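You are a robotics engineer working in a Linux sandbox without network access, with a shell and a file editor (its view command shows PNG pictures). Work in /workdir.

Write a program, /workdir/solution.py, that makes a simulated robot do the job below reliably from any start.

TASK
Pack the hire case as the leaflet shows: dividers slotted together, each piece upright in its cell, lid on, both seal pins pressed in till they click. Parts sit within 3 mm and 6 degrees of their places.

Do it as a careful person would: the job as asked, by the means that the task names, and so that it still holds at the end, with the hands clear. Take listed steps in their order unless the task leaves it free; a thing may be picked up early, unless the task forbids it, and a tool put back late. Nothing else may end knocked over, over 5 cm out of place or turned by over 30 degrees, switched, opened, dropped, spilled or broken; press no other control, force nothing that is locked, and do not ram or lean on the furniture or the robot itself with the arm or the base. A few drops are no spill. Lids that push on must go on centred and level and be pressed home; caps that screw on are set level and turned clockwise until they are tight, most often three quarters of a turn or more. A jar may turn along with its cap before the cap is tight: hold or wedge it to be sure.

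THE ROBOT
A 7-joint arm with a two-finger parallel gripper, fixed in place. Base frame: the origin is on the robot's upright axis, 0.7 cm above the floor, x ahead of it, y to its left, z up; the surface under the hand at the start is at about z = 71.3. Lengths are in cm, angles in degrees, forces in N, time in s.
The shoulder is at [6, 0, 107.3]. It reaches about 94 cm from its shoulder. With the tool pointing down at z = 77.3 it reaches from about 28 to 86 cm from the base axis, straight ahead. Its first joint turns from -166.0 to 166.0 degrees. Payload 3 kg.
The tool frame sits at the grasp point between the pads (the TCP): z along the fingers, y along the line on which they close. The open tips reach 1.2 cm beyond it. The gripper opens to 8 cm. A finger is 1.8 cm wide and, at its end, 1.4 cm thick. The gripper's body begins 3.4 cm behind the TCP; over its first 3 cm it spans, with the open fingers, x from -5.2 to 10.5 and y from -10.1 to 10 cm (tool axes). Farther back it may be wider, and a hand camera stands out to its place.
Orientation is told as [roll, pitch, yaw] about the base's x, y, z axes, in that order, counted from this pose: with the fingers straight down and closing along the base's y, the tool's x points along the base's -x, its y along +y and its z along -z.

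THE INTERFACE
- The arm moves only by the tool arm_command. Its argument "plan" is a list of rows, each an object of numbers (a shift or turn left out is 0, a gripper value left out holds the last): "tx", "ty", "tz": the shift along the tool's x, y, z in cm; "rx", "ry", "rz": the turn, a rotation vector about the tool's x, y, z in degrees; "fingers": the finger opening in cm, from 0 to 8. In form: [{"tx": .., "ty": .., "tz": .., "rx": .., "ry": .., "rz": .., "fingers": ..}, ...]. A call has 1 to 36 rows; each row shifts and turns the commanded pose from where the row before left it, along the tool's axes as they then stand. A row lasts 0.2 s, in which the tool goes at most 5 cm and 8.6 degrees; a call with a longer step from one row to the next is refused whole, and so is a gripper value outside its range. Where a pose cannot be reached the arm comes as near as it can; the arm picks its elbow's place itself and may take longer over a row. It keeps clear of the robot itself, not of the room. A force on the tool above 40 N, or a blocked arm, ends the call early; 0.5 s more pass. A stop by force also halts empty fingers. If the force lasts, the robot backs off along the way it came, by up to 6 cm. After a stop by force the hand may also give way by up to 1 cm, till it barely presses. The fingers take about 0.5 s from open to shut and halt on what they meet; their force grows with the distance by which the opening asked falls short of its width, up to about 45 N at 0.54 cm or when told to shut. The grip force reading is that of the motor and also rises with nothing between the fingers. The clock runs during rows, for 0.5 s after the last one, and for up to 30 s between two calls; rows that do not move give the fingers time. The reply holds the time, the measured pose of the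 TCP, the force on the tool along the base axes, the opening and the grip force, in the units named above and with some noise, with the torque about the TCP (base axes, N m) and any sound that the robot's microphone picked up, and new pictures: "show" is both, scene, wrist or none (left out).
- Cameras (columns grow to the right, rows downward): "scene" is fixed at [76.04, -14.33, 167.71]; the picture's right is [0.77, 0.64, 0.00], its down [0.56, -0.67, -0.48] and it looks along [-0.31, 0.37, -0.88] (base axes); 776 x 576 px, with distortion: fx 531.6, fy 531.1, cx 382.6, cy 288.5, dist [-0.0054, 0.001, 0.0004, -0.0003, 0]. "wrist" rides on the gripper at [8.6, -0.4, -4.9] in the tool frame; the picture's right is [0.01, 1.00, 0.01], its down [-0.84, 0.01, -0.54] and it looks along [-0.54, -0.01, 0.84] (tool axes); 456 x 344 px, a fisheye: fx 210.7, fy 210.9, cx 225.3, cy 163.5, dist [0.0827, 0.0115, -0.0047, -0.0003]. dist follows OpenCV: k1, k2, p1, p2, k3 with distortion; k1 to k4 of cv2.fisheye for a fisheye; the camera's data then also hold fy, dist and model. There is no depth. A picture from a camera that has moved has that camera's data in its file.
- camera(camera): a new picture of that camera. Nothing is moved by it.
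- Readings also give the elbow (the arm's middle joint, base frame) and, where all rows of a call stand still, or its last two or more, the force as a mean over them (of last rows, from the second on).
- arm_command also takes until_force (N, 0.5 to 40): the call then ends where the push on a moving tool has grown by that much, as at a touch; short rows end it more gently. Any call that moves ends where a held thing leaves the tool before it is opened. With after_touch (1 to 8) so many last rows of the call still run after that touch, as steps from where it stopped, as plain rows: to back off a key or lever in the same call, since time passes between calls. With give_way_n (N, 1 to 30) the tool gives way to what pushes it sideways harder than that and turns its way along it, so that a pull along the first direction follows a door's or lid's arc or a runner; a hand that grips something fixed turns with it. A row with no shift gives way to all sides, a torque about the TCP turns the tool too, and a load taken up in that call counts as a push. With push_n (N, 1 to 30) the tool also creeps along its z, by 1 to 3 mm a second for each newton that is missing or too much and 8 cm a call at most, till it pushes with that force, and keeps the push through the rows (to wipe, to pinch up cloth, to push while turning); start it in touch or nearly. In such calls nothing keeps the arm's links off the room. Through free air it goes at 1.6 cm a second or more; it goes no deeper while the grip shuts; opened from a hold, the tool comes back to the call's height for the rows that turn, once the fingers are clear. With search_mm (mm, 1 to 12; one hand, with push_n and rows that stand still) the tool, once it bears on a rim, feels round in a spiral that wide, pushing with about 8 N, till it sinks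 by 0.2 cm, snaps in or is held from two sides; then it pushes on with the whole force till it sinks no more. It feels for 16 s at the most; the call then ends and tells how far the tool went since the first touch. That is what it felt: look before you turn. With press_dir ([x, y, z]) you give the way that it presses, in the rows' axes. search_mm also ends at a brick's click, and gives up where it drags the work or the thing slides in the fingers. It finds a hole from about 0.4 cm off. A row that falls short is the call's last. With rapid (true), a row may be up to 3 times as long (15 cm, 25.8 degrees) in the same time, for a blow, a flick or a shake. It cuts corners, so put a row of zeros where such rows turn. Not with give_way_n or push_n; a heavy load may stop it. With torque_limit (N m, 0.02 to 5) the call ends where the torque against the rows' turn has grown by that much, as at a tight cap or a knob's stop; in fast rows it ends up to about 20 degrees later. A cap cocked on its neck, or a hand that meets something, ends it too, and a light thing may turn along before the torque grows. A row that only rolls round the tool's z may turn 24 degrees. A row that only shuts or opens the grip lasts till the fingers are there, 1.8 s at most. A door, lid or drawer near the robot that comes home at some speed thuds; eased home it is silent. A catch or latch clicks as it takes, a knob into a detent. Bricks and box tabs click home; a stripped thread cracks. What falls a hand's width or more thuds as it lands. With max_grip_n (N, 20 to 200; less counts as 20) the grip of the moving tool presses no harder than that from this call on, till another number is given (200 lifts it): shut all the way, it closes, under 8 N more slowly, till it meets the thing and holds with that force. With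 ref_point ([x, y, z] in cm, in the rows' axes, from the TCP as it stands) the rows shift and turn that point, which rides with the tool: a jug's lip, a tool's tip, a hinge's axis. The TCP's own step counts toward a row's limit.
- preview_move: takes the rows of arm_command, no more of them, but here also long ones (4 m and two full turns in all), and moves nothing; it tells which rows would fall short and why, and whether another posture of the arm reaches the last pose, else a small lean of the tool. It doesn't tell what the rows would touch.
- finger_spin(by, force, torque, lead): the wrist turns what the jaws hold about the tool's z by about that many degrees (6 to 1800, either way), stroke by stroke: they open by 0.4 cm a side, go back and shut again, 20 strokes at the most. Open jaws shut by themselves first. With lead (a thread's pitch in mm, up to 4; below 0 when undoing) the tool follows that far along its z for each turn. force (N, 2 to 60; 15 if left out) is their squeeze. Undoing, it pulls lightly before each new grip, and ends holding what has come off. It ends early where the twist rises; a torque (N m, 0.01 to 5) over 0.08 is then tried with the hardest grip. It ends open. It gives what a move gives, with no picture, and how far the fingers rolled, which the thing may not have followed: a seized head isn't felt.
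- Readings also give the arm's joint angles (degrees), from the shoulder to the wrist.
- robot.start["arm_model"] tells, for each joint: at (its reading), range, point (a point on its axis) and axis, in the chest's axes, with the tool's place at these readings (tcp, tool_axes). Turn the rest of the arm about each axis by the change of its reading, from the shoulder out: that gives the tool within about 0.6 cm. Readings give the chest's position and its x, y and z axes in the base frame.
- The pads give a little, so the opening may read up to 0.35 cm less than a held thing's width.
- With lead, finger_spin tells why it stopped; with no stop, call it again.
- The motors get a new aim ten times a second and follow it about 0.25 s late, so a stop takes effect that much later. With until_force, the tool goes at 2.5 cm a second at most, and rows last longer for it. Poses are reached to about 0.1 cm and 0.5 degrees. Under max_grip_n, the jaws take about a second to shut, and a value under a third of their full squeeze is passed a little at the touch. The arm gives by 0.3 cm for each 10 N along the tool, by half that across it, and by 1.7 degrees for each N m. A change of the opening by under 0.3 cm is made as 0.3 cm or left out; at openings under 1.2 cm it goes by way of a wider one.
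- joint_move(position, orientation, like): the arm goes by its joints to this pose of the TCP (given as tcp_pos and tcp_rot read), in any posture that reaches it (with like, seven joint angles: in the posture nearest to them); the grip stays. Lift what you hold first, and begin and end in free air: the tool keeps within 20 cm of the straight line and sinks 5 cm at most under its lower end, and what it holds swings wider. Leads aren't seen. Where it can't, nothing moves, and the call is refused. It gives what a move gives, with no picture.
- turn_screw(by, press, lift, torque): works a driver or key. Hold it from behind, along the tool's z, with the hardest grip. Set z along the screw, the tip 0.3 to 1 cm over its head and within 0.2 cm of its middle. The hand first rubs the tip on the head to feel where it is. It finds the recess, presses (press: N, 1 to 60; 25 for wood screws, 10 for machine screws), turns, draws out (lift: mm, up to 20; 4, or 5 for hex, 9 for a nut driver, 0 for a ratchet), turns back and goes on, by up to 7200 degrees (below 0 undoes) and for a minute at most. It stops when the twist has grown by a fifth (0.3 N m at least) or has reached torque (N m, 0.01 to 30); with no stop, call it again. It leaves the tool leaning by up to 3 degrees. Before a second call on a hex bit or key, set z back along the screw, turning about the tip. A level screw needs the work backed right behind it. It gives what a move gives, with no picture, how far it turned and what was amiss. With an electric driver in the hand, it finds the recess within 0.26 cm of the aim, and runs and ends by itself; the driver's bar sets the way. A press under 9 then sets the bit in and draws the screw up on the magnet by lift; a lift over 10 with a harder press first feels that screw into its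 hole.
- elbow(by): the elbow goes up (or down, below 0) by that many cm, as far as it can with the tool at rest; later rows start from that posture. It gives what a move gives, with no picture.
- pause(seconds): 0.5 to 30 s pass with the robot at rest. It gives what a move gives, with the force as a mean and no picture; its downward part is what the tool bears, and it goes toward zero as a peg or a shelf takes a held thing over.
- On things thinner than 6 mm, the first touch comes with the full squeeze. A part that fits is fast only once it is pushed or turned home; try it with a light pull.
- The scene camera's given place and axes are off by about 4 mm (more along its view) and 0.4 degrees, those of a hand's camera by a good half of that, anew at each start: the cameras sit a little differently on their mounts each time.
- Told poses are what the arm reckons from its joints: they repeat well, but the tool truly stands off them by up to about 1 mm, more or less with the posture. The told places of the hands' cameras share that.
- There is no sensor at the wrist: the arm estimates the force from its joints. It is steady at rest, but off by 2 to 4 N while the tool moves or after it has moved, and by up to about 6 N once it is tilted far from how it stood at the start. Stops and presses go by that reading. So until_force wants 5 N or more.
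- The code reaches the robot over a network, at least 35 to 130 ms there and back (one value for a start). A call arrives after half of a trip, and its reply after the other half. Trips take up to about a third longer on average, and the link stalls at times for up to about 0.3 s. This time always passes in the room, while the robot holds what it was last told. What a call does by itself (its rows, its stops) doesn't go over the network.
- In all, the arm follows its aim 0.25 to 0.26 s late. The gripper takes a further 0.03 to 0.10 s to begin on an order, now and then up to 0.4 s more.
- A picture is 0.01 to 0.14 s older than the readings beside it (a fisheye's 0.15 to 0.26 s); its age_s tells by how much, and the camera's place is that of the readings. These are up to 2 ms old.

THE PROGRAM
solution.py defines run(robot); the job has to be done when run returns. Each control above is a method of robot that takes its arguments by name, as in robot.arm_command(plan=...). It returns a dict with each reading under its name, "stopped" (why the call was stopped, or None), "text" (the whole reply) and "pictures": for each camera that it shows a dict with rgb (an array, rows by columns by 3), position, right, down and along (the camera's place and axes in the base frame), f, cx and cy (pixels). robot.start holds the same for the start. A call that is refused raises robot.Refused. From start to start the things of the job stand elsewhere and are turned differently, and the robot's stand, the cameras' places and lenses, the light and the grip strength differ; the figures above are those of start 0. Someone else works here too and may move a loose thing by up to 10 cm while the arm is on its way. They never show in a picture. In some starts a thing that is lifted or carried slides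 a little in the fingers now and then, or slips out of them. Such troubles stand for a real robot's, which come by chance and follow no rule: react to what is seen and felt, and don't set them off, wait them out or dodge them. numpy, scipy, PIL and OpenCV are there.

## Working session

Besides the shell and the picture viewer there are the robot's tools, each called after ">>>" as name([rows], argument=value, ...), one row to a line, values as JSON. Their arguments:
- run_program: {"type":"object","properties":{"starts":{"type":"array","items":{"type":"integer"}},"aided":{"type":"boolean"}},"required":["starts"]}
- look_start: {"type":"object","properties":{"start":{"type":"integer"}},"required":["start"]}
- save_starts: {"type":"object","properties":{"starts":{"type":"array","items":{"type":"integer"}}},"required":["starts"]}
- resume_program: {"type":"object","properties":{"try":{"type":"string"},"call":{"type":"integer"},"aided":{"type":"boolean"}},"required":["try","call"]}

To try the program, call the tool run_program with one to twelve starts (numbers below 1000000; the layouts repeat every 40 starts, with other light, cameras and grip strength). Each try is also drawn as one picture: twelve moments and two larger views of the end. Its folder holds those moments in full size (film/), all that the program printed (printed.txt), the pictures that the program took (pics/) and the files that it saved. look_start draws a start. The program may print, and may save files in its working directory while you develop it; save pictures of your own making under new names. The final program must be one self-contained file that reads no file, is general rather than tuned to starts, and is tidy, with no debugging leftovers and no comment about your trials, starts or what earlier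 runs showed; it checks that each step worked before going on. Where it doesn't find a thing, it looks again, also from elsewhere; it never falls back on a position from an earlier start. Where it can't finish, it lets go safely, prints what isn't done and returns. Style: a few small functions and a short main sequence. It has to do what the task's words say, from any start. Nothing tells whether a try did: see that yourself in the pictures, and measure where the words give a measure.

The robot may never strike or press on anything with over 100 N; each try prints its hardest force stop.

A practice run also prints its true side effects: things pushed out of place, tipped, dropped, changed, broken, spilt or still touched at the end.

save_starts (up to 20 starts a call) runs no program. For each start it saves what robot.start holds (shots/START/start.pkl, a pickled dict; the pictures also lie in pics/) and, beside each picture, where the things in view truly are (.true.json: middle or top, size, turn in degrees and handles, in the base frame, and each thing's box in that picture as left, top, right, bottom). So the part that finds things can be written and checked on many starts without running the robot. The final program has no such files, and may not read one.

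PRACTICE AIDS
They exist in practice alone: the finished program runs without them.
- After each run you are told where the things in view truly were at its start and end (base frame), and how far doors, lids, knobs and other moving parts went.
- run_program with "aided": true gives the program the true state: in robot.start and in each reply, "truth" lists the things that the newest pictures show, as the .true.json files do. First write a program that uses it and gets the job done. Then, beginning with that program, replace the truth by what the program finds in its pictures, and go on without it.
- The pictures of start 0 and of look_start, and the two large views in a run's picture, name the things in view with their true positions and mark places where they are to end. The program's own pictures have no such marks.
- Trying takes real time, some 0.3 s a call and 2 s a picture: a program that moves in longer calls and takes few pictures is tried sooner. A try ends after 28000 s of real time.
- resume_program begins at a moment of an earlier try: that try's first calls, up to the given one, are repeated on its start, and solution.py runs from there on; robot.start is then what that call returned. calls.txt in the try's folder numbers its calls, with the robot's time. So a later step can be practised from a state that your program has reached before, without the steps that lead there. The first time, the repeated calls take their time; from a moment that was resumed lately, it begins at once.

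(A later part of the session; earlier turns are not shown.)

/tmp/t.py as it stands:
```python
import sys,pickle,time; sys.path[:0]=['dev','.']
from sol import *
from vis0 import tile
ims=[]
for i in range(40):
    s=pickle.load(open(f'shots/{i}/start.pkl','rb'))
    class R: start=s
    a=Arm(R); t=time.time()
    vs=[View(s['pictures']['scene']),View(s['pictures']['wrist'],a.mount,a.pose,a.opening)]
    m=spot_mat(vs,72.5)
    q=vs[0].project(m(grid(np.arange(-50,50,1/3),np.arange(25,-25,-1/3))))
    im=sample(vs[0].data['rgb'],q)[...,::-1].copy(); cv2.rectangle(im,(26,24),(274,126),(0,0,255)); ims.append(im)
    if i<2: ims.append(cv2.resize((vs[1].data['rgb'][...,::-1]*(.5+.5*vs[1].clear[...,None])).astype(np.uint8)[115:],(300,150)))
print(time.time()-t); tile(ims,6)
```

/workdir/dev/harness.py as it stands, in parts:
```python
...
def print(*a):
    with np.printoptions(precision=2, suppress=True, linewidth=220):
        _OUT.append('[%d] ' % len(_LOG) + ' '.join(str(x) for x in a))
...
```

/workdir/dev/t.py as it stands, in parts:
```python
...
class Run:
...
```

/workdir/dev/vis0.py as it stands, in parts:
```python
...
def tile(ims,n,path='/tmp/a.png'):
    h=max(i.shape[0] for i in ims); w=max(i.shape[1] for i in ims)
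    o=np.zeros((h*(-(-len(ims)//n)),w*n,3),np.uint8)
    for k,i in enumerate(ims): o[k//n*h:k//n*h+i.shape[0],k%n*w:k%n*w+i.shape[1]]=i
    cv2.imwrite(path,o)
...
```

```bash
cd /workdir && cat src/e_bench.py dev/harness.py dev/t.py dev/mk.sh dev/x3.py
```

```text
# ---------------------------------------------------------------- keeping clear of things

TRAVEL_HEIGHT = 15.0


@dataclass
class Grasp:
    pose: Pose
    opening: float
    cost: float = 0.0
    thing: object = None


def hand_boxes(opening):
    """The hand as boxes in the tool's frame, by their ranges in x, y and z; the fingers' come first."""
    inner = opening / 2
    finger = [(0.9, FINGER_THICKNESS, (-0.5, TIP)), (1.0, 1.8, (-1.2, -0.5)), (1.1, 2.3, (-2, -1.2)), (1.1, 2.7, (-3.7, -2))]
    boxes = [[(-half, half), sorted([side * inner, side * (inner + thick)]), zs]
             for half, thick, zs in finger for side in (-1, 1)]
    return np.array(boxes + [[(-2.2, 2.2), (-10.1, 10.1), (-5, -3.6)], [(-3.2, 3.2), (-10.1, 10.1), (-11, -5)],
                             [(-5.3, 11.4), (-2.5, 2.5), (-11, -5.1)], [(-5.5, 5.5), (-5.5, 5.5), (-28, -11)]])


def clearance(pose, opening, cloud, ground):
    """The least gap between the hand and the points or the ground; its body is given extra room."""
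    boxes = hand_boxes(opening)
    points = pose.local(cloud[norm(cloud - pose([0, 0, -8])) < 23])
    out = np.abs(points[:, None] - boxes.mean(2)) - np.ptp(boxes, axis=2) / 2
    gaps = np.min(norm(out.clip(0)) + out.max(2).clip(None, 0), 0, initial=9.0)
    lowest = pose.p[2] + np.sum(np.min(boxes * pose.R[2, :, None], 2), 1)
    return np.min(np.minimum(gaps, lowest - ground + 0.3) - 0.4 * (np.arange(len(boxes)) >= 8))


def block_cloud(x, y, z):
    """Points on the sides and the top of a block that stands round the origin."""
    xs, ys = (np.linspace(-half, half, int(half / 0.3) + 2) for half in (x, y))
    top = grid(xs, ys, z)
    border = np.vstack([top[0], top[-1], top[:, 0], top[:, -1]])
    return np.vstack([top[::2, ::2].reshape(-1, 3)] + [border - drop * Z for drop in np.arange(0, z, 1.4)])


def cup_cloud(cup, scale):
    height = cup.kind.height
    rings = [ring(CUP_RADIUS, z, 24) for z in np.linspace(0.5, height, 5)] + [ring(1.0, height, 6)]
    return cup.pose(scale * np.vstack(rings))


class Bench:
    """What is known of the things on the table, and the moves that keep clear of them."""

    def __init__(self, robot):
        self.arm = Arm(robot)
        self.scale, self.case_height = 1.0, RIM[2]
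        self.mat = self.case = self.leaflet = self.lid = None
        self.dividers, self.cups = [], []       # those that aren't packed yet
        self.clutter = np.zeros((0, 3))         # points on the small things of the mat

    def obstacles(self):
        scale, parts = self.scale, [self.clutter]
        if self.case:
            parts += [self.case(scale * block_cloud(*size)) for size in ((*RIM[:2], self.case_height), LEDGE, LUG)]
        if self.lid:
            parts += [self.lid(scale * block_cloud(*size)) for size in (LID, HANDLE, (*LUG[:2], TAB_THICKNESS))]
        if self.leaflet:
            width, height = LEAFLET_SIZE
            parts += [self.leaflet(grid(np.arange(-1.5, width + 2) - width / 2, np.arange(height), 0.5).reshape(-1, 3))]
        parts += [d.pose(scale * block_cloud(d.length / 2, WALL / 2, DIVIDER_HEIGHT)) for d in self.dividers]
        return np.vstack(parts + [cup_cloud(cup, scale) for cup in self.cups])

    def ground(self, point):
        return on_ground(point, self.mat, self.scale)

    def route(self, pose):
        """The lowest way to the pose on which the hand stays clear."""
        cloud = self.obstacles()
        for height in self.mat.p[2] + TRAVEL_HEIGHT + np.array([0, 5, 10, 16]):
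            poses = self.arm.route(pose, height)
            if all(clearance(step, 8, cloud, 0) > 1 for step in poses if step.p[2] > height - 0.1):
                break
        return poses

    def go(self, pose, fingers=None):
        self.arm.follow(self.route(pose), fingers)

    def look_from(self, pose, fingers=None):
        self.arm.follow(self.route(pose) + [pose] * 2, fingers, show="wrist")
        return self.arm.view()

    def look_at(self, target, distance, yaw=0, slant=4):
        """A view of the target with open fingers; the yaw counts from the arm's heading."""
        cloud = self.obstacles()
        for pose in self.arm.vantages(target, distance, yaw, slant):
            if strain(pose) < 1.2 and clearance(pose, 8, cloud, self.mat.p[2] + 6) > 2:
                return self.look_from(pose, fingers=8)
        return self.look_from(within_reach(Pose(target + 28 * Z, hand(outward(target)))), fingers=8)

    def choose(self, grasps, room, least=0.05):
        """The cheapest grasp that the arm can reach; less than room round the hand counts against it."""
        cloud, rated = self.obstacles(), []
        for cost, grasp in sorted(((g.cost + strain(g.pose), g) for g in grasps), key=lambda pair: pair[0]):
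            if cost == np.inf or len(rated) >= 12 and cost > rated[11][0]:
                break
            gap = clearance(grasp.pose, grasp.opening, cloud, self.ground(grasp.pose.p)[2])
            if gap > least:
                rated = sorted(rated + [(cost + 4 * max(1 - gap / room, 0), grasp)], key=lambda pair: pair[0])
        for _, grasp in rated[:12]:
            if self.arm.can_follow(self.route(grasp.pose)):
                return grasp
        raise Trouble("the hand has no room")

    def above(self, pose, height=TRAVEL_HEIGHT):
        return within_reach(pose.shifted((self.mat.p[2] + height - pose.p[2]) * Z))

    def lower(self, pose):
        """Feels its way down to the pose, making up for the arm's lag on the last stretch."""
        arm = self.arm
        arm.follow(straight(arm.aim, pose.shifted(min(arm.aim.p[2] - pose.p[2], 9) * Z), 1.5))
        if not arm.feel(pose.shifted(2.5 * Z)):
            return False
        return arm.feel(pose.shifted(0.7 * flat(arm.aim.p - arm.pose.p)), step=0.3)

    def take(self, grasp, width):
        """Closes on a thing of the given width and lifts it a little. Returns where the tool closed."""
        arm = self.arm
        arm.grip(grasp.opening)
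        if not self.lower(grasp.pose) and arm.pose.p[2] > grasp.pose.p[2] + 0.35:
            raise Trouble("something is in the hand's way")
        arm.grip(0)
        closed = arm.pose
        if not 0.6 * width < arm.opening < 1.1 * width + 0.1:
            arm.grip(grasp.opening)
            raise Trouble("the fingers missed")
        return closed

    def release(self, opening):
        self.arm.grip(opening)
        self.arm.follow(straight(self.arm.aim, self.arm.aim.shifted(2.5 * Z), 0.7))

    def track_case(self, views):
        """Updates the case's pose. Returns whether the views show it where it was."""
        fit = refine(views, self.case, case_model(self.scale), (0.3, 0.3, 0, 0, 0, 1), (5, 3, 2))
        if fit.support > 0.45:
            self.case = fit.pose
        return fit.support > 0.45


# ---- dev harness
import pickle as _pk, traceback as _tb, sys as _sys, time as _time, builtins as _b
_LOG = []; _OUT = []
def print(*a):
    with np.printoptions(precision=2, suppress=True, linewidth=220):
        _OUT.append('[%d] ' % len(_LOG) + ' '.join(str(x) for x in a))
def _slim(o):
    o = dict(o); o['pictures'] = {k: {a: b for a, b in p.items() if a != 'rgb'} for k, p in (o.get('pictures') or {}).items()}
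    return o
class _Spy:
    def __init__(s, r):
        s._r = r; s.start = r.start; s.Refused = r.Refused; _LOG.append(('start', {}, _slim(r.start), ''))
    def __getattr__(s, name):
        def call(**kw):
            o = getattr(s._r, name)(**kw)
            st = [f.name for f in _tb.extract_stack()]; st = st[st.index('run') + 2:-1]
            _LOG.append((name, kw, _slim(o), '/'.join(st)))
            return o
        return call
_run = run
def run(robot):
    t0 = _time.process_time()
    try:
        _run(_Spy(robot))
    except Exception:
        _OUT.append(_tb.format_exc()); _b.print(_OUT[-1][-500:])
    finally:
        _OUT.append('cpu %.0f calls %d pics %d' % (_time.process_time() - t0, len(_LOG), sum(len(l[2]['pictures']) for l in _LOG)))
        _pk.dump(_LOG, open('log.pkl', 'wb')); open('out.txt', 'w').write('\n'.join(_OUT) + '\n'); _b.print(_OUT[-1])
import sys; sys.path.insert(0,'/workdir'); sys.path.insert(0,'/workdir/dev')
import pickle, glob, time, json
from sol import *
import sol
from vis0 import tile
np.set_printoptions(precision=3,suppress=True,linewidth=200)
def tool_of(o): return Pose(np.array(o['tcp_pos'],float),Rotation.from_euler('xyz',o['tcp_rot'],degrees=True).as_matrix()@DOWN)
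def wv(o,mount): return View(o['pictures']['wrist'],mount,tool_of(o),o['width'])
def draw(view,ptsets,crop=None,size=450,cols=((0,255,255),(255,0,255),(0,0,255),(255,255,0)),text=None,gain=1.):
    im=np.clip(view.data['rgb'][...,::-1]*float(gain),0,255).astype(np.uint8); qs=[view.project(np.reshape(p,(-1,3))) for p in ptsets]
    if crop is None: k=size/im.shape[1]; o=np.zeros(2); sh=(size,int(im.shape[0]*k))
    else:
        q=view.project(np.reshape(crop,(-1,3))) if crop is not True else np.vstack(qs)
        q=np.clip(q,0,[im.shape[1],im.shape[0]])
        lo,hi=q.min(0)-8,q.max(0)+8; w=(hi-lo).max(); o=(lo+hi)/2-w/2; k=size/w; sh=(size,size)
    out=cv2.warpAffine(im,np.array([[k,0,-k*o[0]],[0,k,-k*o[1]]]),sh,flags=cv2.INTER_CUBIC if k>=1 else cv2.INTER_LINEAR)
    for i,q in enumerate(qs):
        for x,y in (q-o)*k:
            if -9<x<3000 and -9<y<3000: cv2.circle(out,(int(round(x)),int(round(y))),1 if k>1.4 else 0,cols[i%len(cols)],-1)
    if text is not None: cv2.putText(out,str(text),(4,18),0,.6,(0,255,255),2)
    return out
def ray(view,px):
    r=least_squares(lambda d:view.project(view.camera(np.r_[d,1.]))-px,[0,0.]).x
    return view.camera.p,unit(view.camera.R@np.r_[r,1.])
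def hit(view,px,z):
    c,d=ray(view,np.array(px,float)); return c+d*(z-c[2])/d[2]
def start0():
    L=pickle.load(open('/workdir/runs/004_start0/log.pkl','rb'))[1:]+pickle.load(open('/workdir/runs/005_start0/log.pkl','rb'))[1:15]
    m=np.array([-0.069,-0.048,-0.259,-0.032,0.177,-0.19])
    h0,h1=np.array([34.16,42.076,71.92]),np.array([54.065,22.,71.92])
    return [wv(o,m) for o in L],Pose((h0+h1)/2,turn(heading(h1-h0)*Z))
def fitdims(vs,pose,d,fn,free=(0,1,2,5),spans=(5,3,2,2,2)):
    """fn(d)-> list of ('sil'|'line', points, contrast, n)"""
    d=np.array(d,float); free=list(free)
    for span in spans:
        M=[]
        for v in vs:
            for k,(kind,S,con,n) in enumerate(fn(d)):
                idx=np.arange(len(S))
                if kind=='sil': idx=cv2.convexHull(np.float32(v.project(pose(S))),None,True,False)[:,0]; idx=np.r_[idx,idx[0]]
                Wt=np.eye(len(S))[idx]
                way=np.r_[0,np.cumsum(norm(np.diff(S[idx],axis=0)))]; at=(np.arange(n)[:,None]+[.5,.52])*way[-1]/n
                W=np.stack([np.interp(at,way,c) for c in Wt.T],-1); E=W@S
                ok=v.shows(v.project(pose(E[:,0])))
                q,nn,st=find_edges(v,pose(E),con,span); ok&=st>.04
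                M.append((v,k,W[ok,0],q[ok],nn[ok]))
        def ap(x):
            st=np.zeros(6); st[free]=x[:len(free)]; return pose.nudged(st),d+x[len(free):]
        def res(x):
            P,dd=ap(x); S=fn(dd)
            return np.concatenate([((v.project(P(W@S[k][1]))-q)*n).sum(1) for v,k,W,q,n in M]+[x*.3])
        r=least_squares(res,np.zeros(len(free)+len(d)),loss='cauchy',f_scale=.2*span); pose,d=ap(r.x)
    return pose,d,np.median(abs(r.fun)),[[pose(W@fn(d)[k][1]) for v2,k,W,q,n in M if v2 is v] for v in vs]
import os
class Run:
        s.path=path=glob.glob('/workdir/runs/'+path)[0]; s.L=pickle.load(open(path+'/log.pkl','rb')); s.mount=np.zeros(6); s.k=int(path.split('start')[-1].split('_')[0])
        s.files={}
        for cam in ('wrist','scene'):
            fs=sorted(glob.glob(path+'/pics/*_%s.png'%cam),key=lambda f:int(f.split('/')[-1].split('_')[0]))
            idx=[i for i,l in enumerate(s.L) if cam in l[2]['pictures']]
            s.files[cam]=dict(zip(idx,fs[len(fs)-len(idx):]))
        s.idx=list(s.files['wrist']); s.cache={}
        s.truth=s.L[0][2].get('truth')
        if os.path.exists(path+'/cal.pkl'):
            p,R,s.scale,m=pickle.load(open(path+'/cal.pkl','rb')); s.case=Pose(p,R); s.mount[:]=m
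    def view(s,i,cam='wrist'):
        if (i,cam) not in s.cache:
            o=s.L[i][2]; o['pictures'][cam]['rgb']=cv2.imread(s.files[cam][i])[...,::-1].copy()
            s.cache[i,cam]=wv(o,s.mount) if cam=='wrist' else View(o['pictures'][cam])
        return s.cache[i,cam]
    @property
    def V(s): return [s.view(i) for i in s.idx]
    def things(s):
        T=[]
        for l in s.L:
            for t in l[2].get('truth') or []:
                if not any(u['name']==t['name'] and norm(np.subtract(u['centre'],t['centre']))<1 for u in T): T.append(t)
        return T
def ortho(views,frame,ur,vr,z,ppc=8):
    P=frame(grid(np.arange(*ur,1/ppc),np.arange(vr[1],vr[0],-1/ppc),z)); best=np.zeros(P.shape[:2]); out=np.zeros(P.shape,np.uint8)
    for v in views:
        q=v.project(P); w=v.shows(q)*(unit(v.camera.p-P)[...,2]); m=w>best; best[m]=w[m]; out[m]=sample(v.data['rgb'],q)[m][:,::-1]
    return out
#!/bin/bash
# mk.sh [extra files] : builds sol.py and solution.py
cd /workdir; cat src/*.py > sol.py; cat sol.py "$@" > solution.py; python3 -m py_compile solution.py
def run(robot):
    arm=Arm(robot)
    pics=robot.start['pictures']
    views=[View(pics['scene']),View(pics['wrist'],arm.mount,arm.pose,arm.opening)]
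    mat=spot_mat(views,72.5); H=mat.p[2]+18
    V=[arm.look(arm.vantage(mat.p,40),H,fingers=8)]
    case=spot_case(V,mat)
    f=refine(V,case,case_model(1),[1,1,1,0,0,3],(6,4,2)); case=f.pose; print(case.p,case.yaw,f.support)
    for x,dist,yaw,slant in [(0,27,-90,5),(0,24,0,20),(0,27,90,5),(0,24,170,20)]:
        V.append(arm.look(arm.vantage(case([x,0,4]),dist,(yaw,),slant),H))
    f=refine(V,case,case_model(1),[1,1,2,0,0,3,.04,.2,.2,.3,.3,.3,.3],(8,5,3,2)); case=f.pose; print(case.p,case.yaw,f.growth,f.support,arm.mount)
    for x,dist,yaw,slant in [(-13,15,90,-5),(13,15,-90,-5)]:
        V.append(arm.look(arm.vantage(case([x,0,4]),dist,(yaw,),slant+8),H-4))
    for x,y,d in [(14,-17,27),(36,-17,27),(36,6,27),(16,8,27),(-8,8,27),(-29,3,28),(-30,-11,23),(-30,-19,23),(-8,-17,27)]:
        V.append(arm.look(arm.vantage(case([x,y,0]),d,slant=4),H))
```

View /workdir/start0/pics/000_scene.png

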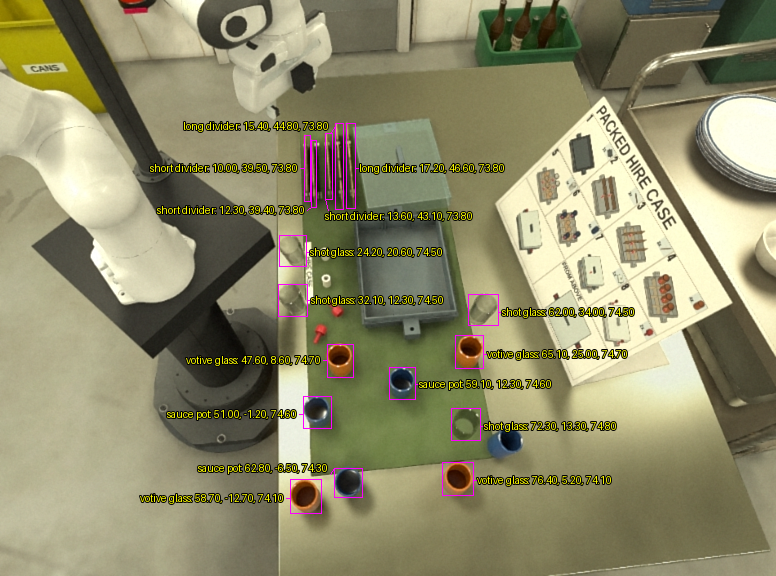

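```bash
cd /workdir && cat dev/x_common.py dev/x1.py dev/x2.py dev/tc.py dev/tp.py dev/pics.py dev/fake.py dev/vis0.py; ls runs runs/010_start0 runs/010_start0/pics
```

```text
s=.965
_h0,_h1=np.array([34.16,42.076,71.92]),np.array([54.065,22.,71.92])
C=Pose((_h0+_h1)/2,turn(heading(_h1-_h0)*Z))
def rep(arm,tag):
    o=arm.reply; ex={k:x for k,x in o.items() if k not in ('stopped','text','clock','tcp_pos','tcp_rot','ft_force','wrist_torque','width','grasp_force','joint angles','elbow','chest position','chest axes','truth','pictures') and 'allow' not in k and 'stopped' not in k and 'mean' not in k}
    print(tag,C.local(arm.pose.p),'err',arm.pose.p-arm.aim.p,turn_vector(arm.pose.R@arm.aim.R.T),'F',o['ft_force'],'w',o['width'],(o['stopped'] or '')[:40],ex or '')
def pin_hand(pin,alpha):
    # pin frame: z up along the pin, x = up when lying ; hand camera on the tip's side
    z=-np.cos(np.radians(alpha))*X-np.sin(np.radians(alpha))*Z
    x=np.sin(np.radians(alpha))*X-np.cos(np.radians(alpha))*Z
    return pin@Pose(np.array([.6,0,1.1]),np.array([x,np.cross(z,x),z]).T)
def run(robot):
    arm=Arm(robot); top=C.p[2]
    lid=Pose(np.array([26.393,53.444,71.92]),turn(-41.63*Z))
    G=Pose(np.array([0,0,4.15*s+1.2]),hand(0))
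    g=lid@G
    arm.look(g.shifted(10*Z),top+20,fingers=4); rep(arm,'over')
    arm.line(g.shifted(2.5*Z),2.5); rep(arm,'near')
    arm.line(g,.5,until_force=8); rep(arm,'down')
    for i in range(2):
        arm.aim=arm.pose; arm.line(g); rep(arm,'settle')
    arm.follow([arm.aim],fingers=0,show='wrist'); rep(arm,'grip')
    arm.line(g.shifted(.3*Z-1.5*C.R[:,0]),.5,until_force=8); rep(arm,'slide')
    arm.line(arm.aim.shifted(10*Z),2); rep(arm,'up')
    t=C.shifted(3.2*s*Z)@G
    arm.look(t.shifted(4*Z),0); rep(arm,'hover')
    arm.aim=arm.pose; arm.line(t.shifted(1.8*Z),1,show='wrist'); rep(arm,'hover2')
    arm.aim=arm.pose; arm.line(t.shifted(-.6*Z),.3,until_force=8); rep(arm,'on')
    arm.follow([arm.aim]*3,show='wrist'); rep(arm,'still')
    arm.line(arm.aim.shifted(-.4*Z),.1,until_force=12); rep(arm,'press')
    arm.follow([arm.aim],fingers=4); rep(arm,'open')
    arm.look(arm.vantage(C.p,28),top+15,fingers=8); rep(arm,'look')
    ax=unit(np.array([-.322,.947,0])); pin=Pose(np.array([40.218,10.813,72.94]),np.array([Z,np.cross(ax,Z),ax]).T)
    Gv=Pose(np.array([.5,0,.75]),np.array([-Z,np.cross(-X,-Z),-X]).T)
    g=pin@Gv; print(polar(g))
    if not reachable(g): Gv=Gv.nudged([0,0,0,0,0,180]); g=pin@Gv
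    arm.look(g.shifted(6*Z),top+14,fingers=3.5); rep(arm,'pin over')
    arm.aim=arm.pose; arm.line(g,.5,until_force=8); rep(arm,'down')
    arm.follow([arm.aim],fingers=0,show='wrist'); rep(arm,'grip')
    ax=C.R[:,0]; pin=Pose(C([-33,5,1.02]),np.array([Z,np.cross(ax,Z),ax]).T); g=pin@Gv
    arm.travel(g.shifted(1*Z),top+12); arm.aim=arm.pose; arm.line(g.shifted(-.05*Z),.3,until_force=6); rep(arm,'laid')
    arm.follow([arm.aim],fingers=3.5); arm.look(g.shifted(8*Z),0); rep(arm,'laid look')
    S=[np.vstack([ring(1,0),ring(1,1.27),ring(.77,1.5)]),np.vstack([ring(.38,0),ring(.38,-1.95),ring(.2,-2.22)])]
    model=lambda v,p:[(silhouette(v,p,S,.15),more(RED))]
    arm.mount[:]=[-0.069,-0.048,-0.259,-0.032,0.177,-0.19]
    v1=View(arm.reply['pictures']['wrist'],arm.mount,arm.pose,arm.opening)
    g=pin_hand(pin,50)
    v2=arm.look(g.shifted(5*Z),top+10,fingers=5); rep(arm,'tilted')
    f=refine([v1,v2],pin,model,[.2,1,1,10,2,0],(10,5,3,2)); print(pin.local(f.pose.p),turn_vector(pin.R.T@f.pose.R),f.support)
    g=pin_hand(f.pose,50)
    arm.aim=arm.pose; arm.line(g,.5,until_force=8); rep(arm,'down')
    arm.follow([arm.aim],fingers=0); rep(arm,'grip')
    held=arm.pose.inverse()@f.pose
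    goal=C@Pose(np.array([-14.65*s,0,3.8*s]))
    h=goal@held.inverse()
    print(polar(h),robot.preview_move(plan=[{'tz':-1}])['text'])
    v=arm.look(h.shifted(10*Z),top+16); rep(arm,'hover')
    f=refine([v],arm.pose@held,model,[.2,.05,.2,2,5,0]); print('in hand',(arm.pose@held).local(f.pose.p),turn_vector((arm.pose@held).R.T@f.pose.R),f.support)
    held=arm.pose.inverse()@f.pose; h=goal@held.inverse()
    arm.aim=arm.pose; arm.look(h.shifted(2.7*Z),0); rep(arm,'low')
    arm.aim=arm.pose; arm.line(h.shifted(2.5*Z)); rep(arm,'low')
    arm.line(h.shifted(.5*Z),.2,until_force=6); rep(arm,'in')
    arm.follow([arm.aim]*3,show='wrist'); rep(arm,'still')
    arm.follow([arm.aim]*2,fingers=4,show='wrist'); rep(arm,'open')
    arm.line(arm.aim.shifted(6*Z),2)
    p=goal@Pose(np.array([0,0,2.7]),hand(180))
    arm.look(p.shifted(3*Z),top+14,fingers=0); rep(arm,'over')
    arm.line(p.shifted(-1.2*Z),.2,until_force=30); rep(arm,'press'); print(arm.reply['text'])
    arm.follow([arm.aim]*3,show='wrist'); rep(arm,'still')
    arm.look(p.shifted(8*Z),0); rep(arm,'end')
def run(robot):
    st=dict(robot.start); 
    if 'wrist' not in st['pictures']: robot.start=robot.arm_command(plan=[{'tx':0}],show='wrist')
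    arm=Arm(robot); top=C.p[2]; rep(arm,'start')
    S=[np.vstack([ring(1,0),ring(1,1.27),ring(.77,1.5)]),np.vstack([ring(.38,0),ring(.38,-1.95),ring(.2,-2.22)])]
    model=lambda v,p:[(silhouette(v,p,S,.15),more(RED))]
    arm.mount[:]=[-0.069,-0.048,-0.259,-0.032,0.177,-0.19]
    held=pin_hand(Pose(np.zeros(3)),50).inverse()
    goal=C@Pose(np.array([-14.65*s,0,3.8*s]),turn(180*Z))
    h=goal@held.inverse()
    v=arm.look(h.shifted(10*Z),top+16); rep(arm,'hover')
    arm.line(h.shifted(2.7*Z),1,until_force=8); rep(arm,'low')
    arm.follow([arm.aim]*2,show='wrist'); rep(arm,'still')
    arm.line(h.shifted(.5*Z),.2,until_force=6); rep(arm,'in')
    arm.follow([arm.aim]*3,show='wrist'); rep(arm,'still')
    arm.follow([arm.aim]*2,fingers=4,show='wrist'); rep(arm,'open')
    arm.line(arm.aim.shifted(6*Z),2)
    p=goal@Pose(np.array([0,0,2.7]),hand(0))
    arm.look(p.shifted(6*Z),top+14,fingers=0); rep(arm,'over')
    arm.line(p.shifted(-1.2*Z),.5,until_force=5); rep(arm,'touch')
    for i in range(12):
        ok=arm.follow([arm.aim.shifted(-.2*Z)]*3); rep(arm,'press')
        if not ok or arm.reply['ft_force'][2]>28: break
    arm.look(p.shifted(8*Z),0); rep(arm,'end')
    arm.look(h.shifted(8*Z),top+14,fingers=8); rep(arm,'side')
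    p=C@Pose(np.array([0,0,9.1*s+1.2]),hand(90))
    arm.travel(p.shifted(4*Z),top+16,fingers=0)
    arm.line(p.shifted(-1.2*Z),.5,until_force=5); rep(arm,'touch lid')
    for i in range(6):
        ok=arm.follow([arm.aim.shifted(-.2*Z)]*3); rep(arm,'press')
        if not ok or arm.reply['ft_force'][2]>28: break
    arm.line(p.shifted(8*Z))
exec(open('/workdir/dev/t.py').read())
np.set_printoptions(precision=2)
E={}
for p in sys.argv[1:]:
  for path in sorted(glob.glob('runs/'+p)):
    r=Run(path[5:]); V=r.V; T=r.things(); s=r.scale; t0=time.time()
    cups=find_cups(V[2:17],r.case(grid(np.arange(-22,50,.45),np.arange(-27,24,.45),-.2)),fit_mat(V[1:6],r.case.nudged([0,-4,0,0,0,0]),s),s); out=[]; used=[]
    for c in cups:
        m=c.pose([0,0,c.kind.height*s/2]); t=min(T,key=lambda t:norm(m-t['centre'])); e=m-t['centre']
        if norm(e)<1.5 and t['name']==c.kind.name:
            used.append(t); E.setdefault(c.kind.name,[]).append(np.r_[e,0,c.support])
            if norm(e)>.2 or abs(t['tilt']-lean(c.pose))>2: out.append('%s e%s tilt %d/%.0f su%.2f'%(c.kind.name[:4],e,t['tilt'],lean(c.pose),c.support))
        else: out.append('+%s %s su%.2f'%(c.kind.name[:4],r.case.local(m)[:2].round(),c.support))
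    out+=['MISS %s %s'%(t['name'],r.case.local(np.array(t['centre']))) for t in T if 'div' not in t['name'] and t not in used]
    print(r.k,'%.1fs'%(time.time()-t0),' | '.join(out))
for k,e in E.items(): print(k,np.mean(e,0),np.std(e,0),np.min(e,0)[3:])
exec(open('/workdir/dev/t.py').read())
np.set_printoptions(precision=2)
ims=[]
for p in sys.argv[1:]:
  for path in sorted(glob.glob('runs/'+p)):
    r=Run(path[5:]); V=r.V; T=r.things(); s=r.scale; t0=time.time()
    D=find_dividers(V[14:16],r.case.nudged([-30,-14,0,0,0,0]),s); out=[]
    for d in D:
        m=d.pose([0,0,1.93*s]); t=min(T,key=lambda t:norm(m-t['centre'])); e=d.pose.R.T@(m-t['centre'])
        out.append('%s%s %s %.1f su%.2f'%(t['name'][0],'L' if d.length==LONG else 'S',e[:2],wrap(d.pose.yaw-t['yaw'],180),d.support))
    print(r.k,'%.1fs'%(time.time()-t0),' | '.join(out)); t0=time.time()
    mat=fit_mat(V[1:6],r.case.nudged([0,-4,0,0,0,0]),s)
    lf=find_leaflet([r.view(0,'scene')]+V[1:6],mat); t1=time.time()
    vs=[V[1]]+V[12:15]; f=find_lid(vs,r.case.nudged([-30,4,0,0,0,0]),s); t2=time.time()
    print('    mat',r.case.local(mat.p)/s,'leaf',r.case.local(lf.p),'%.1fs'%(t1-t0),'lid',r.case.local(f.pose.p),round(lean(f.pose),1),round(f.support,2),'%.1fs'%(t2-t1))
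    ims+=[draw(V[13],[f.pose(e[:,0]) for e,c in lid_model(s)(V[13],f.pose)],True,400),draw(V[1],[lf(edges_along(rectangle(21,15.5,0)+15.5*Y,.3)[:,0])],True,400)]
tile(ims[::2]+ims[1::2],4)
import sys,glob,cv2
sys.path.insert(0,'/workdir/dev')
from vis0 import tile
run=glob.glob('/workdir/runs/%03d_*'%int(sys.argv[1]))[0]
fs=sorted(glob.glob(run+'/pics/*wrist.png'),key=lambda f:int(f.split('/')[-1].split('_')[0])); num=lambda f:int(f.split('/')[-1].split('_')[0])
a,b=(int(sys.argv[2]),int(sys.argv[3])) if len(sys.argv)>3 else (0,9999)
k=float(sys.argv[4]) if len(sys.argv)>4 else 1
ims=[cv2.resize(cv2.putText(cv2.imread(f),str(num(f)),(6,24),0,.8,(0,255,255),2),None,fx=k,fy=k,interpolation=cv2.INTER_AREA if k<1 else cv2.INTER_CUBIC) for f in fs if a<=num(f)<=b]
tile(ims,min(len(ims),int(1850/456/k)))
class Fake:
    class Refused(Exception): pass
    def __init__(s,k):
        s.start=pickle.load(open('/workdir/shots/%d/start.pkl'%k,'rb')); s.P=tool_of(s.start); s.low=999
    def arm_command(s,plan,**kw):
        for r in plan:
            st=[r.get(k,0) for k in ('tx','ty','tz','rx','ry','rz')]; assert norm(st[:3])<=5 and norm(st[3:])<=8.6,st
            s.P=s.P.nudged(st); s.low=min(s.low,s.P.p[2])
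        o=dict(s.start); o['tcp_pos']=s.P.p; o['tcp_rot']=Rotation.from_matrix(s.P.R@DOWN).as_euler('xyz',degrees=True); o['stopped']=None
        if kw.get('show')=='wrist': print(len(plan),polar(s.P).round(0),round(s.low))
        return o
import numpy as np, pickle, cv2
from scipy.spatial.transform import Rotation as Rot
from scipy.optimize import least_squares
from scipy import ndimage as ndi
Z=np.array([0,0,1.])
class View:
    mount=np.zeros(7)
    def __init__(s,p):
        s.p=p; s.rgb=p['rgb']; s.im=p['rgb'].astype(np.float32)
        s.R0=np.array([p['right'],p['down'],p['along']]).T; s.c0=np.array(p['position']); s.fish=p['model']=='fisheye'
        s.log=cv2.GaussianBlur(np.log(s.im+20),(0,0),0.6)
    def pose(s,m=None):
        m=View.mount if m is None else m
        if not s.fish: return s.c0,s.R0
        return s.c0+s.R0@m[:3], s.R0@Rot.from_rotvec(m[3:6],degrees=True).as_matrix()
    def project(s,P,m=None):
        c,R=s.pose(m); d=(P-c)@R; p=s.p;k=p['dist']
        m=View.mount if m is None else m
        if s.fish:
            r=np.hypot(d[...,0],d[...,1])+1e-9; t=np.arctan2(r,d[...,2]); t2=t*t
            g=t*(1+t2*(k[0]+t2*(k[1]+t2*(k[2]+t2*k[3]))))/r*(1+m[6]/100)
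            x,y=d[...,0]*g,d[...,1]*g
        else:
            x,y=d[...,0]/d[...,2],d[...,1]/d[...,2]; r=x*x+y*y; f=1+k[0]*r+k[1]*r*r
            x,y=x*f+2*k[2]*x*y+k[3]*(r+2*x*x),y*f+k[2]*(r+2*y*y)+2*k[3]*x*y
        return np.stack([p['f']*x+p['cx'],p['fy']*y+p['cy']],-1)
    def ortho(s,o,u,v,ur,vr,ppc,grid=1):
        U,V=np.meshgrid(np.arange(ur[0],ur[1],1/ppc),np.arange(vr[1],vr[0],-1/ppc))
        q=s.project(o+U[...,None]*u+V[...,None]*v).astype(np.float32)
        im=cv2.remap(s.rgb[...,::-1].copy(),q[...,0],q[...,1],cv2.INTER_CUBIC)
        if grid:
            for x in np.arange(np.ceil(ur[0]),ur[1],grid):
                for y in np.arange(np.ceil(vr[0]),vr[1],grid):
                    cv2.circle(im,(int(round((x-ur[0])*ppc)),int(round((vr[1]-y)*ppc))),1,(255,0,255),-1)
                cv2.putText(im,'%g'%x,(int((x-ur[0])*ppc)-6,12),0,.4,(0,255,255))
            for y in np.arange(np.ceil(vr[0]),vr[1],grid): cv2.putText(im,'%g'%y,(0,int((vr[1]-y)*ppc)+4),0,.4,(0,255,255))
        return im
def samp(im,q):
    sh=q.shape[:-1]; q=q.reshape(-1,q.shape[-2],2).astype(np.float32)
    return cv2.remap(im,q[...,0],q[...,1],cv2.INTER_LINEAR,borderMode=cv2.BORDER_REPLICATE).reshape(sh+im.shape[2:])
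def tile(ims,n,path='/tmp/a.png'):
    h=max(i.shape[0] for i in ims); w=max(i.shape[1] for i in ims)
    o=np.zeros((h*(-(-len(ims)//n)),w*n,3),np.uint8)
    for k,i in enumerate(ims): o[k//n*h:k//n*h+i.shape[0],k%n*w:k%n*w+i.shape[1]]=i
    cv2.imwrite(path,o)
def free(q):
    x,y=q[...,0],q[...,1]
    return (x>5)&(x<450)&(y>5)&(y<222)&(np.hypot(x-228,y-170)<250)|((abs(x-232)<68)&(y>5)&(y<300))
def seg(a,b,n):
    a,b=np.array(a,float),np.array(b,float); t=(np.arange(n)+.5)/n
    return a+t[:,None]*(b-a),np.tile((b-a)/np.linalg.norm(b-a),(n,1))
def circ(c,r,n):
    t=np.arange(n)*2*np.pi/n; e=np.c_[np.cos(t),np.sin(t),0*t]
    return c+r*e,np.c_[-e[:,1],e[:,0],0*t]
def cat(L): return np.vstack([l[0] for l in L]),np.vstack([l[1] for l in L])
def edges(v,P,T,span,m=None):
    q=v.project(P,m); t=v.project(P+.01*T,m)-q; t/=np.linalg.norm(t,axis=1)[:,None]; n=np.c_[t[:,1],-t[:,0]]
    s=np.arange(-span-.75,span+.76,.25)
    pr=np.mean([samp(v.log,q[:,None]+s[:,None]*n[:,None]+k*t[:,None]) for k in (-1,0,1)],0)
    g=np.linalg.norm(pr[:,4:]-pr[:,:-4],axis=2); g=ndi.gaussian_filter1d(g,1.2,axis=1); s=s[2:-2]
    i=np.argmax(g[:,1:-1],1)+1; r=np.arange(len(q)); a,b,c=g[r,i-1],g[r,i],g[r,i+1]
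    ok=(b>=a)&(b>=c)&(b>.08)&free(q)
    d=s[i]+.25*.5*(a-c)/np.minimum(a-2*b+c,-1e-9)*ok
    return q+d[:,None]*n,n,ok
runs:
003_start5
004_start0
005_start0
006_start0
007_start0
008_start0
009_start0
010_start0
010_start1
010_start2
010_start3
010_start4
010_start5
010_start6
010_start7

runs/010_start0:
cal.pkl
calls.txt
film
film.png
log.pkl
out.txt
pics
printed.txt
solution.py

runs/010_start0/pics:
000_scene.json
000_scene.png
000_wrist.json
000_wrist.png
001_wrist.json
001_wrist.png
002_wrist.json
002_wrist.png
004_wrist.json
004_wrist.png
005_wrist.json
005_wrist.png
007_wrist.json
007_wrist.png
008_wrist.json
008_wrist.png
012_wrist.json
012_wrist.png
013_wrist.json
013_wrist.png
015_wrist.json
015_wrist.png
016_wrist.json
016_wrist.png
017_wrist.json
017_wrist.png
019_wrist.json
019_wrist.png
020_wrist.json
020_wrist.png
021_wrist.json
021_wrist.png
023_wrist.json
023_wrist.png
024_wrist.json
024_wrist.png
```

```bash
cd /workdir && python3 - <<'E'
exec(open('dev/t.py').read())
r=Run('010_start0')
V=r.V
tile([cv2.resize(V[i].data['rgb'][...,::-1],None,fx=1.7,fy=1.7,interpolation=cv2.INTER_CUBIC) for i in (3,6,14,15)],2)
print(r.L[3][2]['text'])
print(r.L[3][2].keys())
print(r.truth[:3])
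E
```

```text
clock: 11.5
tcp_pos: [44.05, 32.26, 90.65]
tcp_rot: [0.2, 8.1, 39.9]
ft_force: [0.5, -0.6, 1.3]
mean force: [0.52, -0.36, 1.38]
wrist_torque: [0.27, -0.05, 0.14]
width: 8.0
grasp_force: 0.1
joint angles: [61.1, 10.5, -20.8, 131.1, 5.4, 47.3, -3.5]
elbow: [15.0, 10.29, 136.99]
joints allow a turn about the tool's z of: [160.0, -210.0]
chest position: [-0.0, 0.01, 107.29]
chest axes: [[1.0, 0.0, 0.0], [0.0, 1.0, 0.0], [0.0, 0.0, 1.0]]
dict_keys(['stopped', 'text', 'clock', 'tcp_pos', 'tcp_rot', 'ft_force', 'mean force', 'wrist_torque', 'width', 'grasp_force', 'joint angles', 'elbow', "joints allow a turn about the tool's z of", 'chest position', 'chest axes', 'truth', 'pictures'])
[{'name': 'long divider', 'centre': [15.4, 44.8, 73.8], 'size': [22.6, 0.3, 3.7], 'yaw': 135.0, 'tilt': 0, 'foot_top_z': [71.9, 75.6]}, {'name': 'long divider', 'centre': [17.2, 46.6, 73.8], 'size': [22.6, 0.3, 3.7], 'yaw': 135.0, 'tilt': 0, 'foot_top_z': [71.9, 75.6]}, {'name': 'short divider', 'centre': [10.0, 39.5, 73.8], 'size': [16.8, 0.3, 3.7], 'yaw': 135.0, 'tilt': 0, 'foot_top_z': [71.9, 75.6]}]
```

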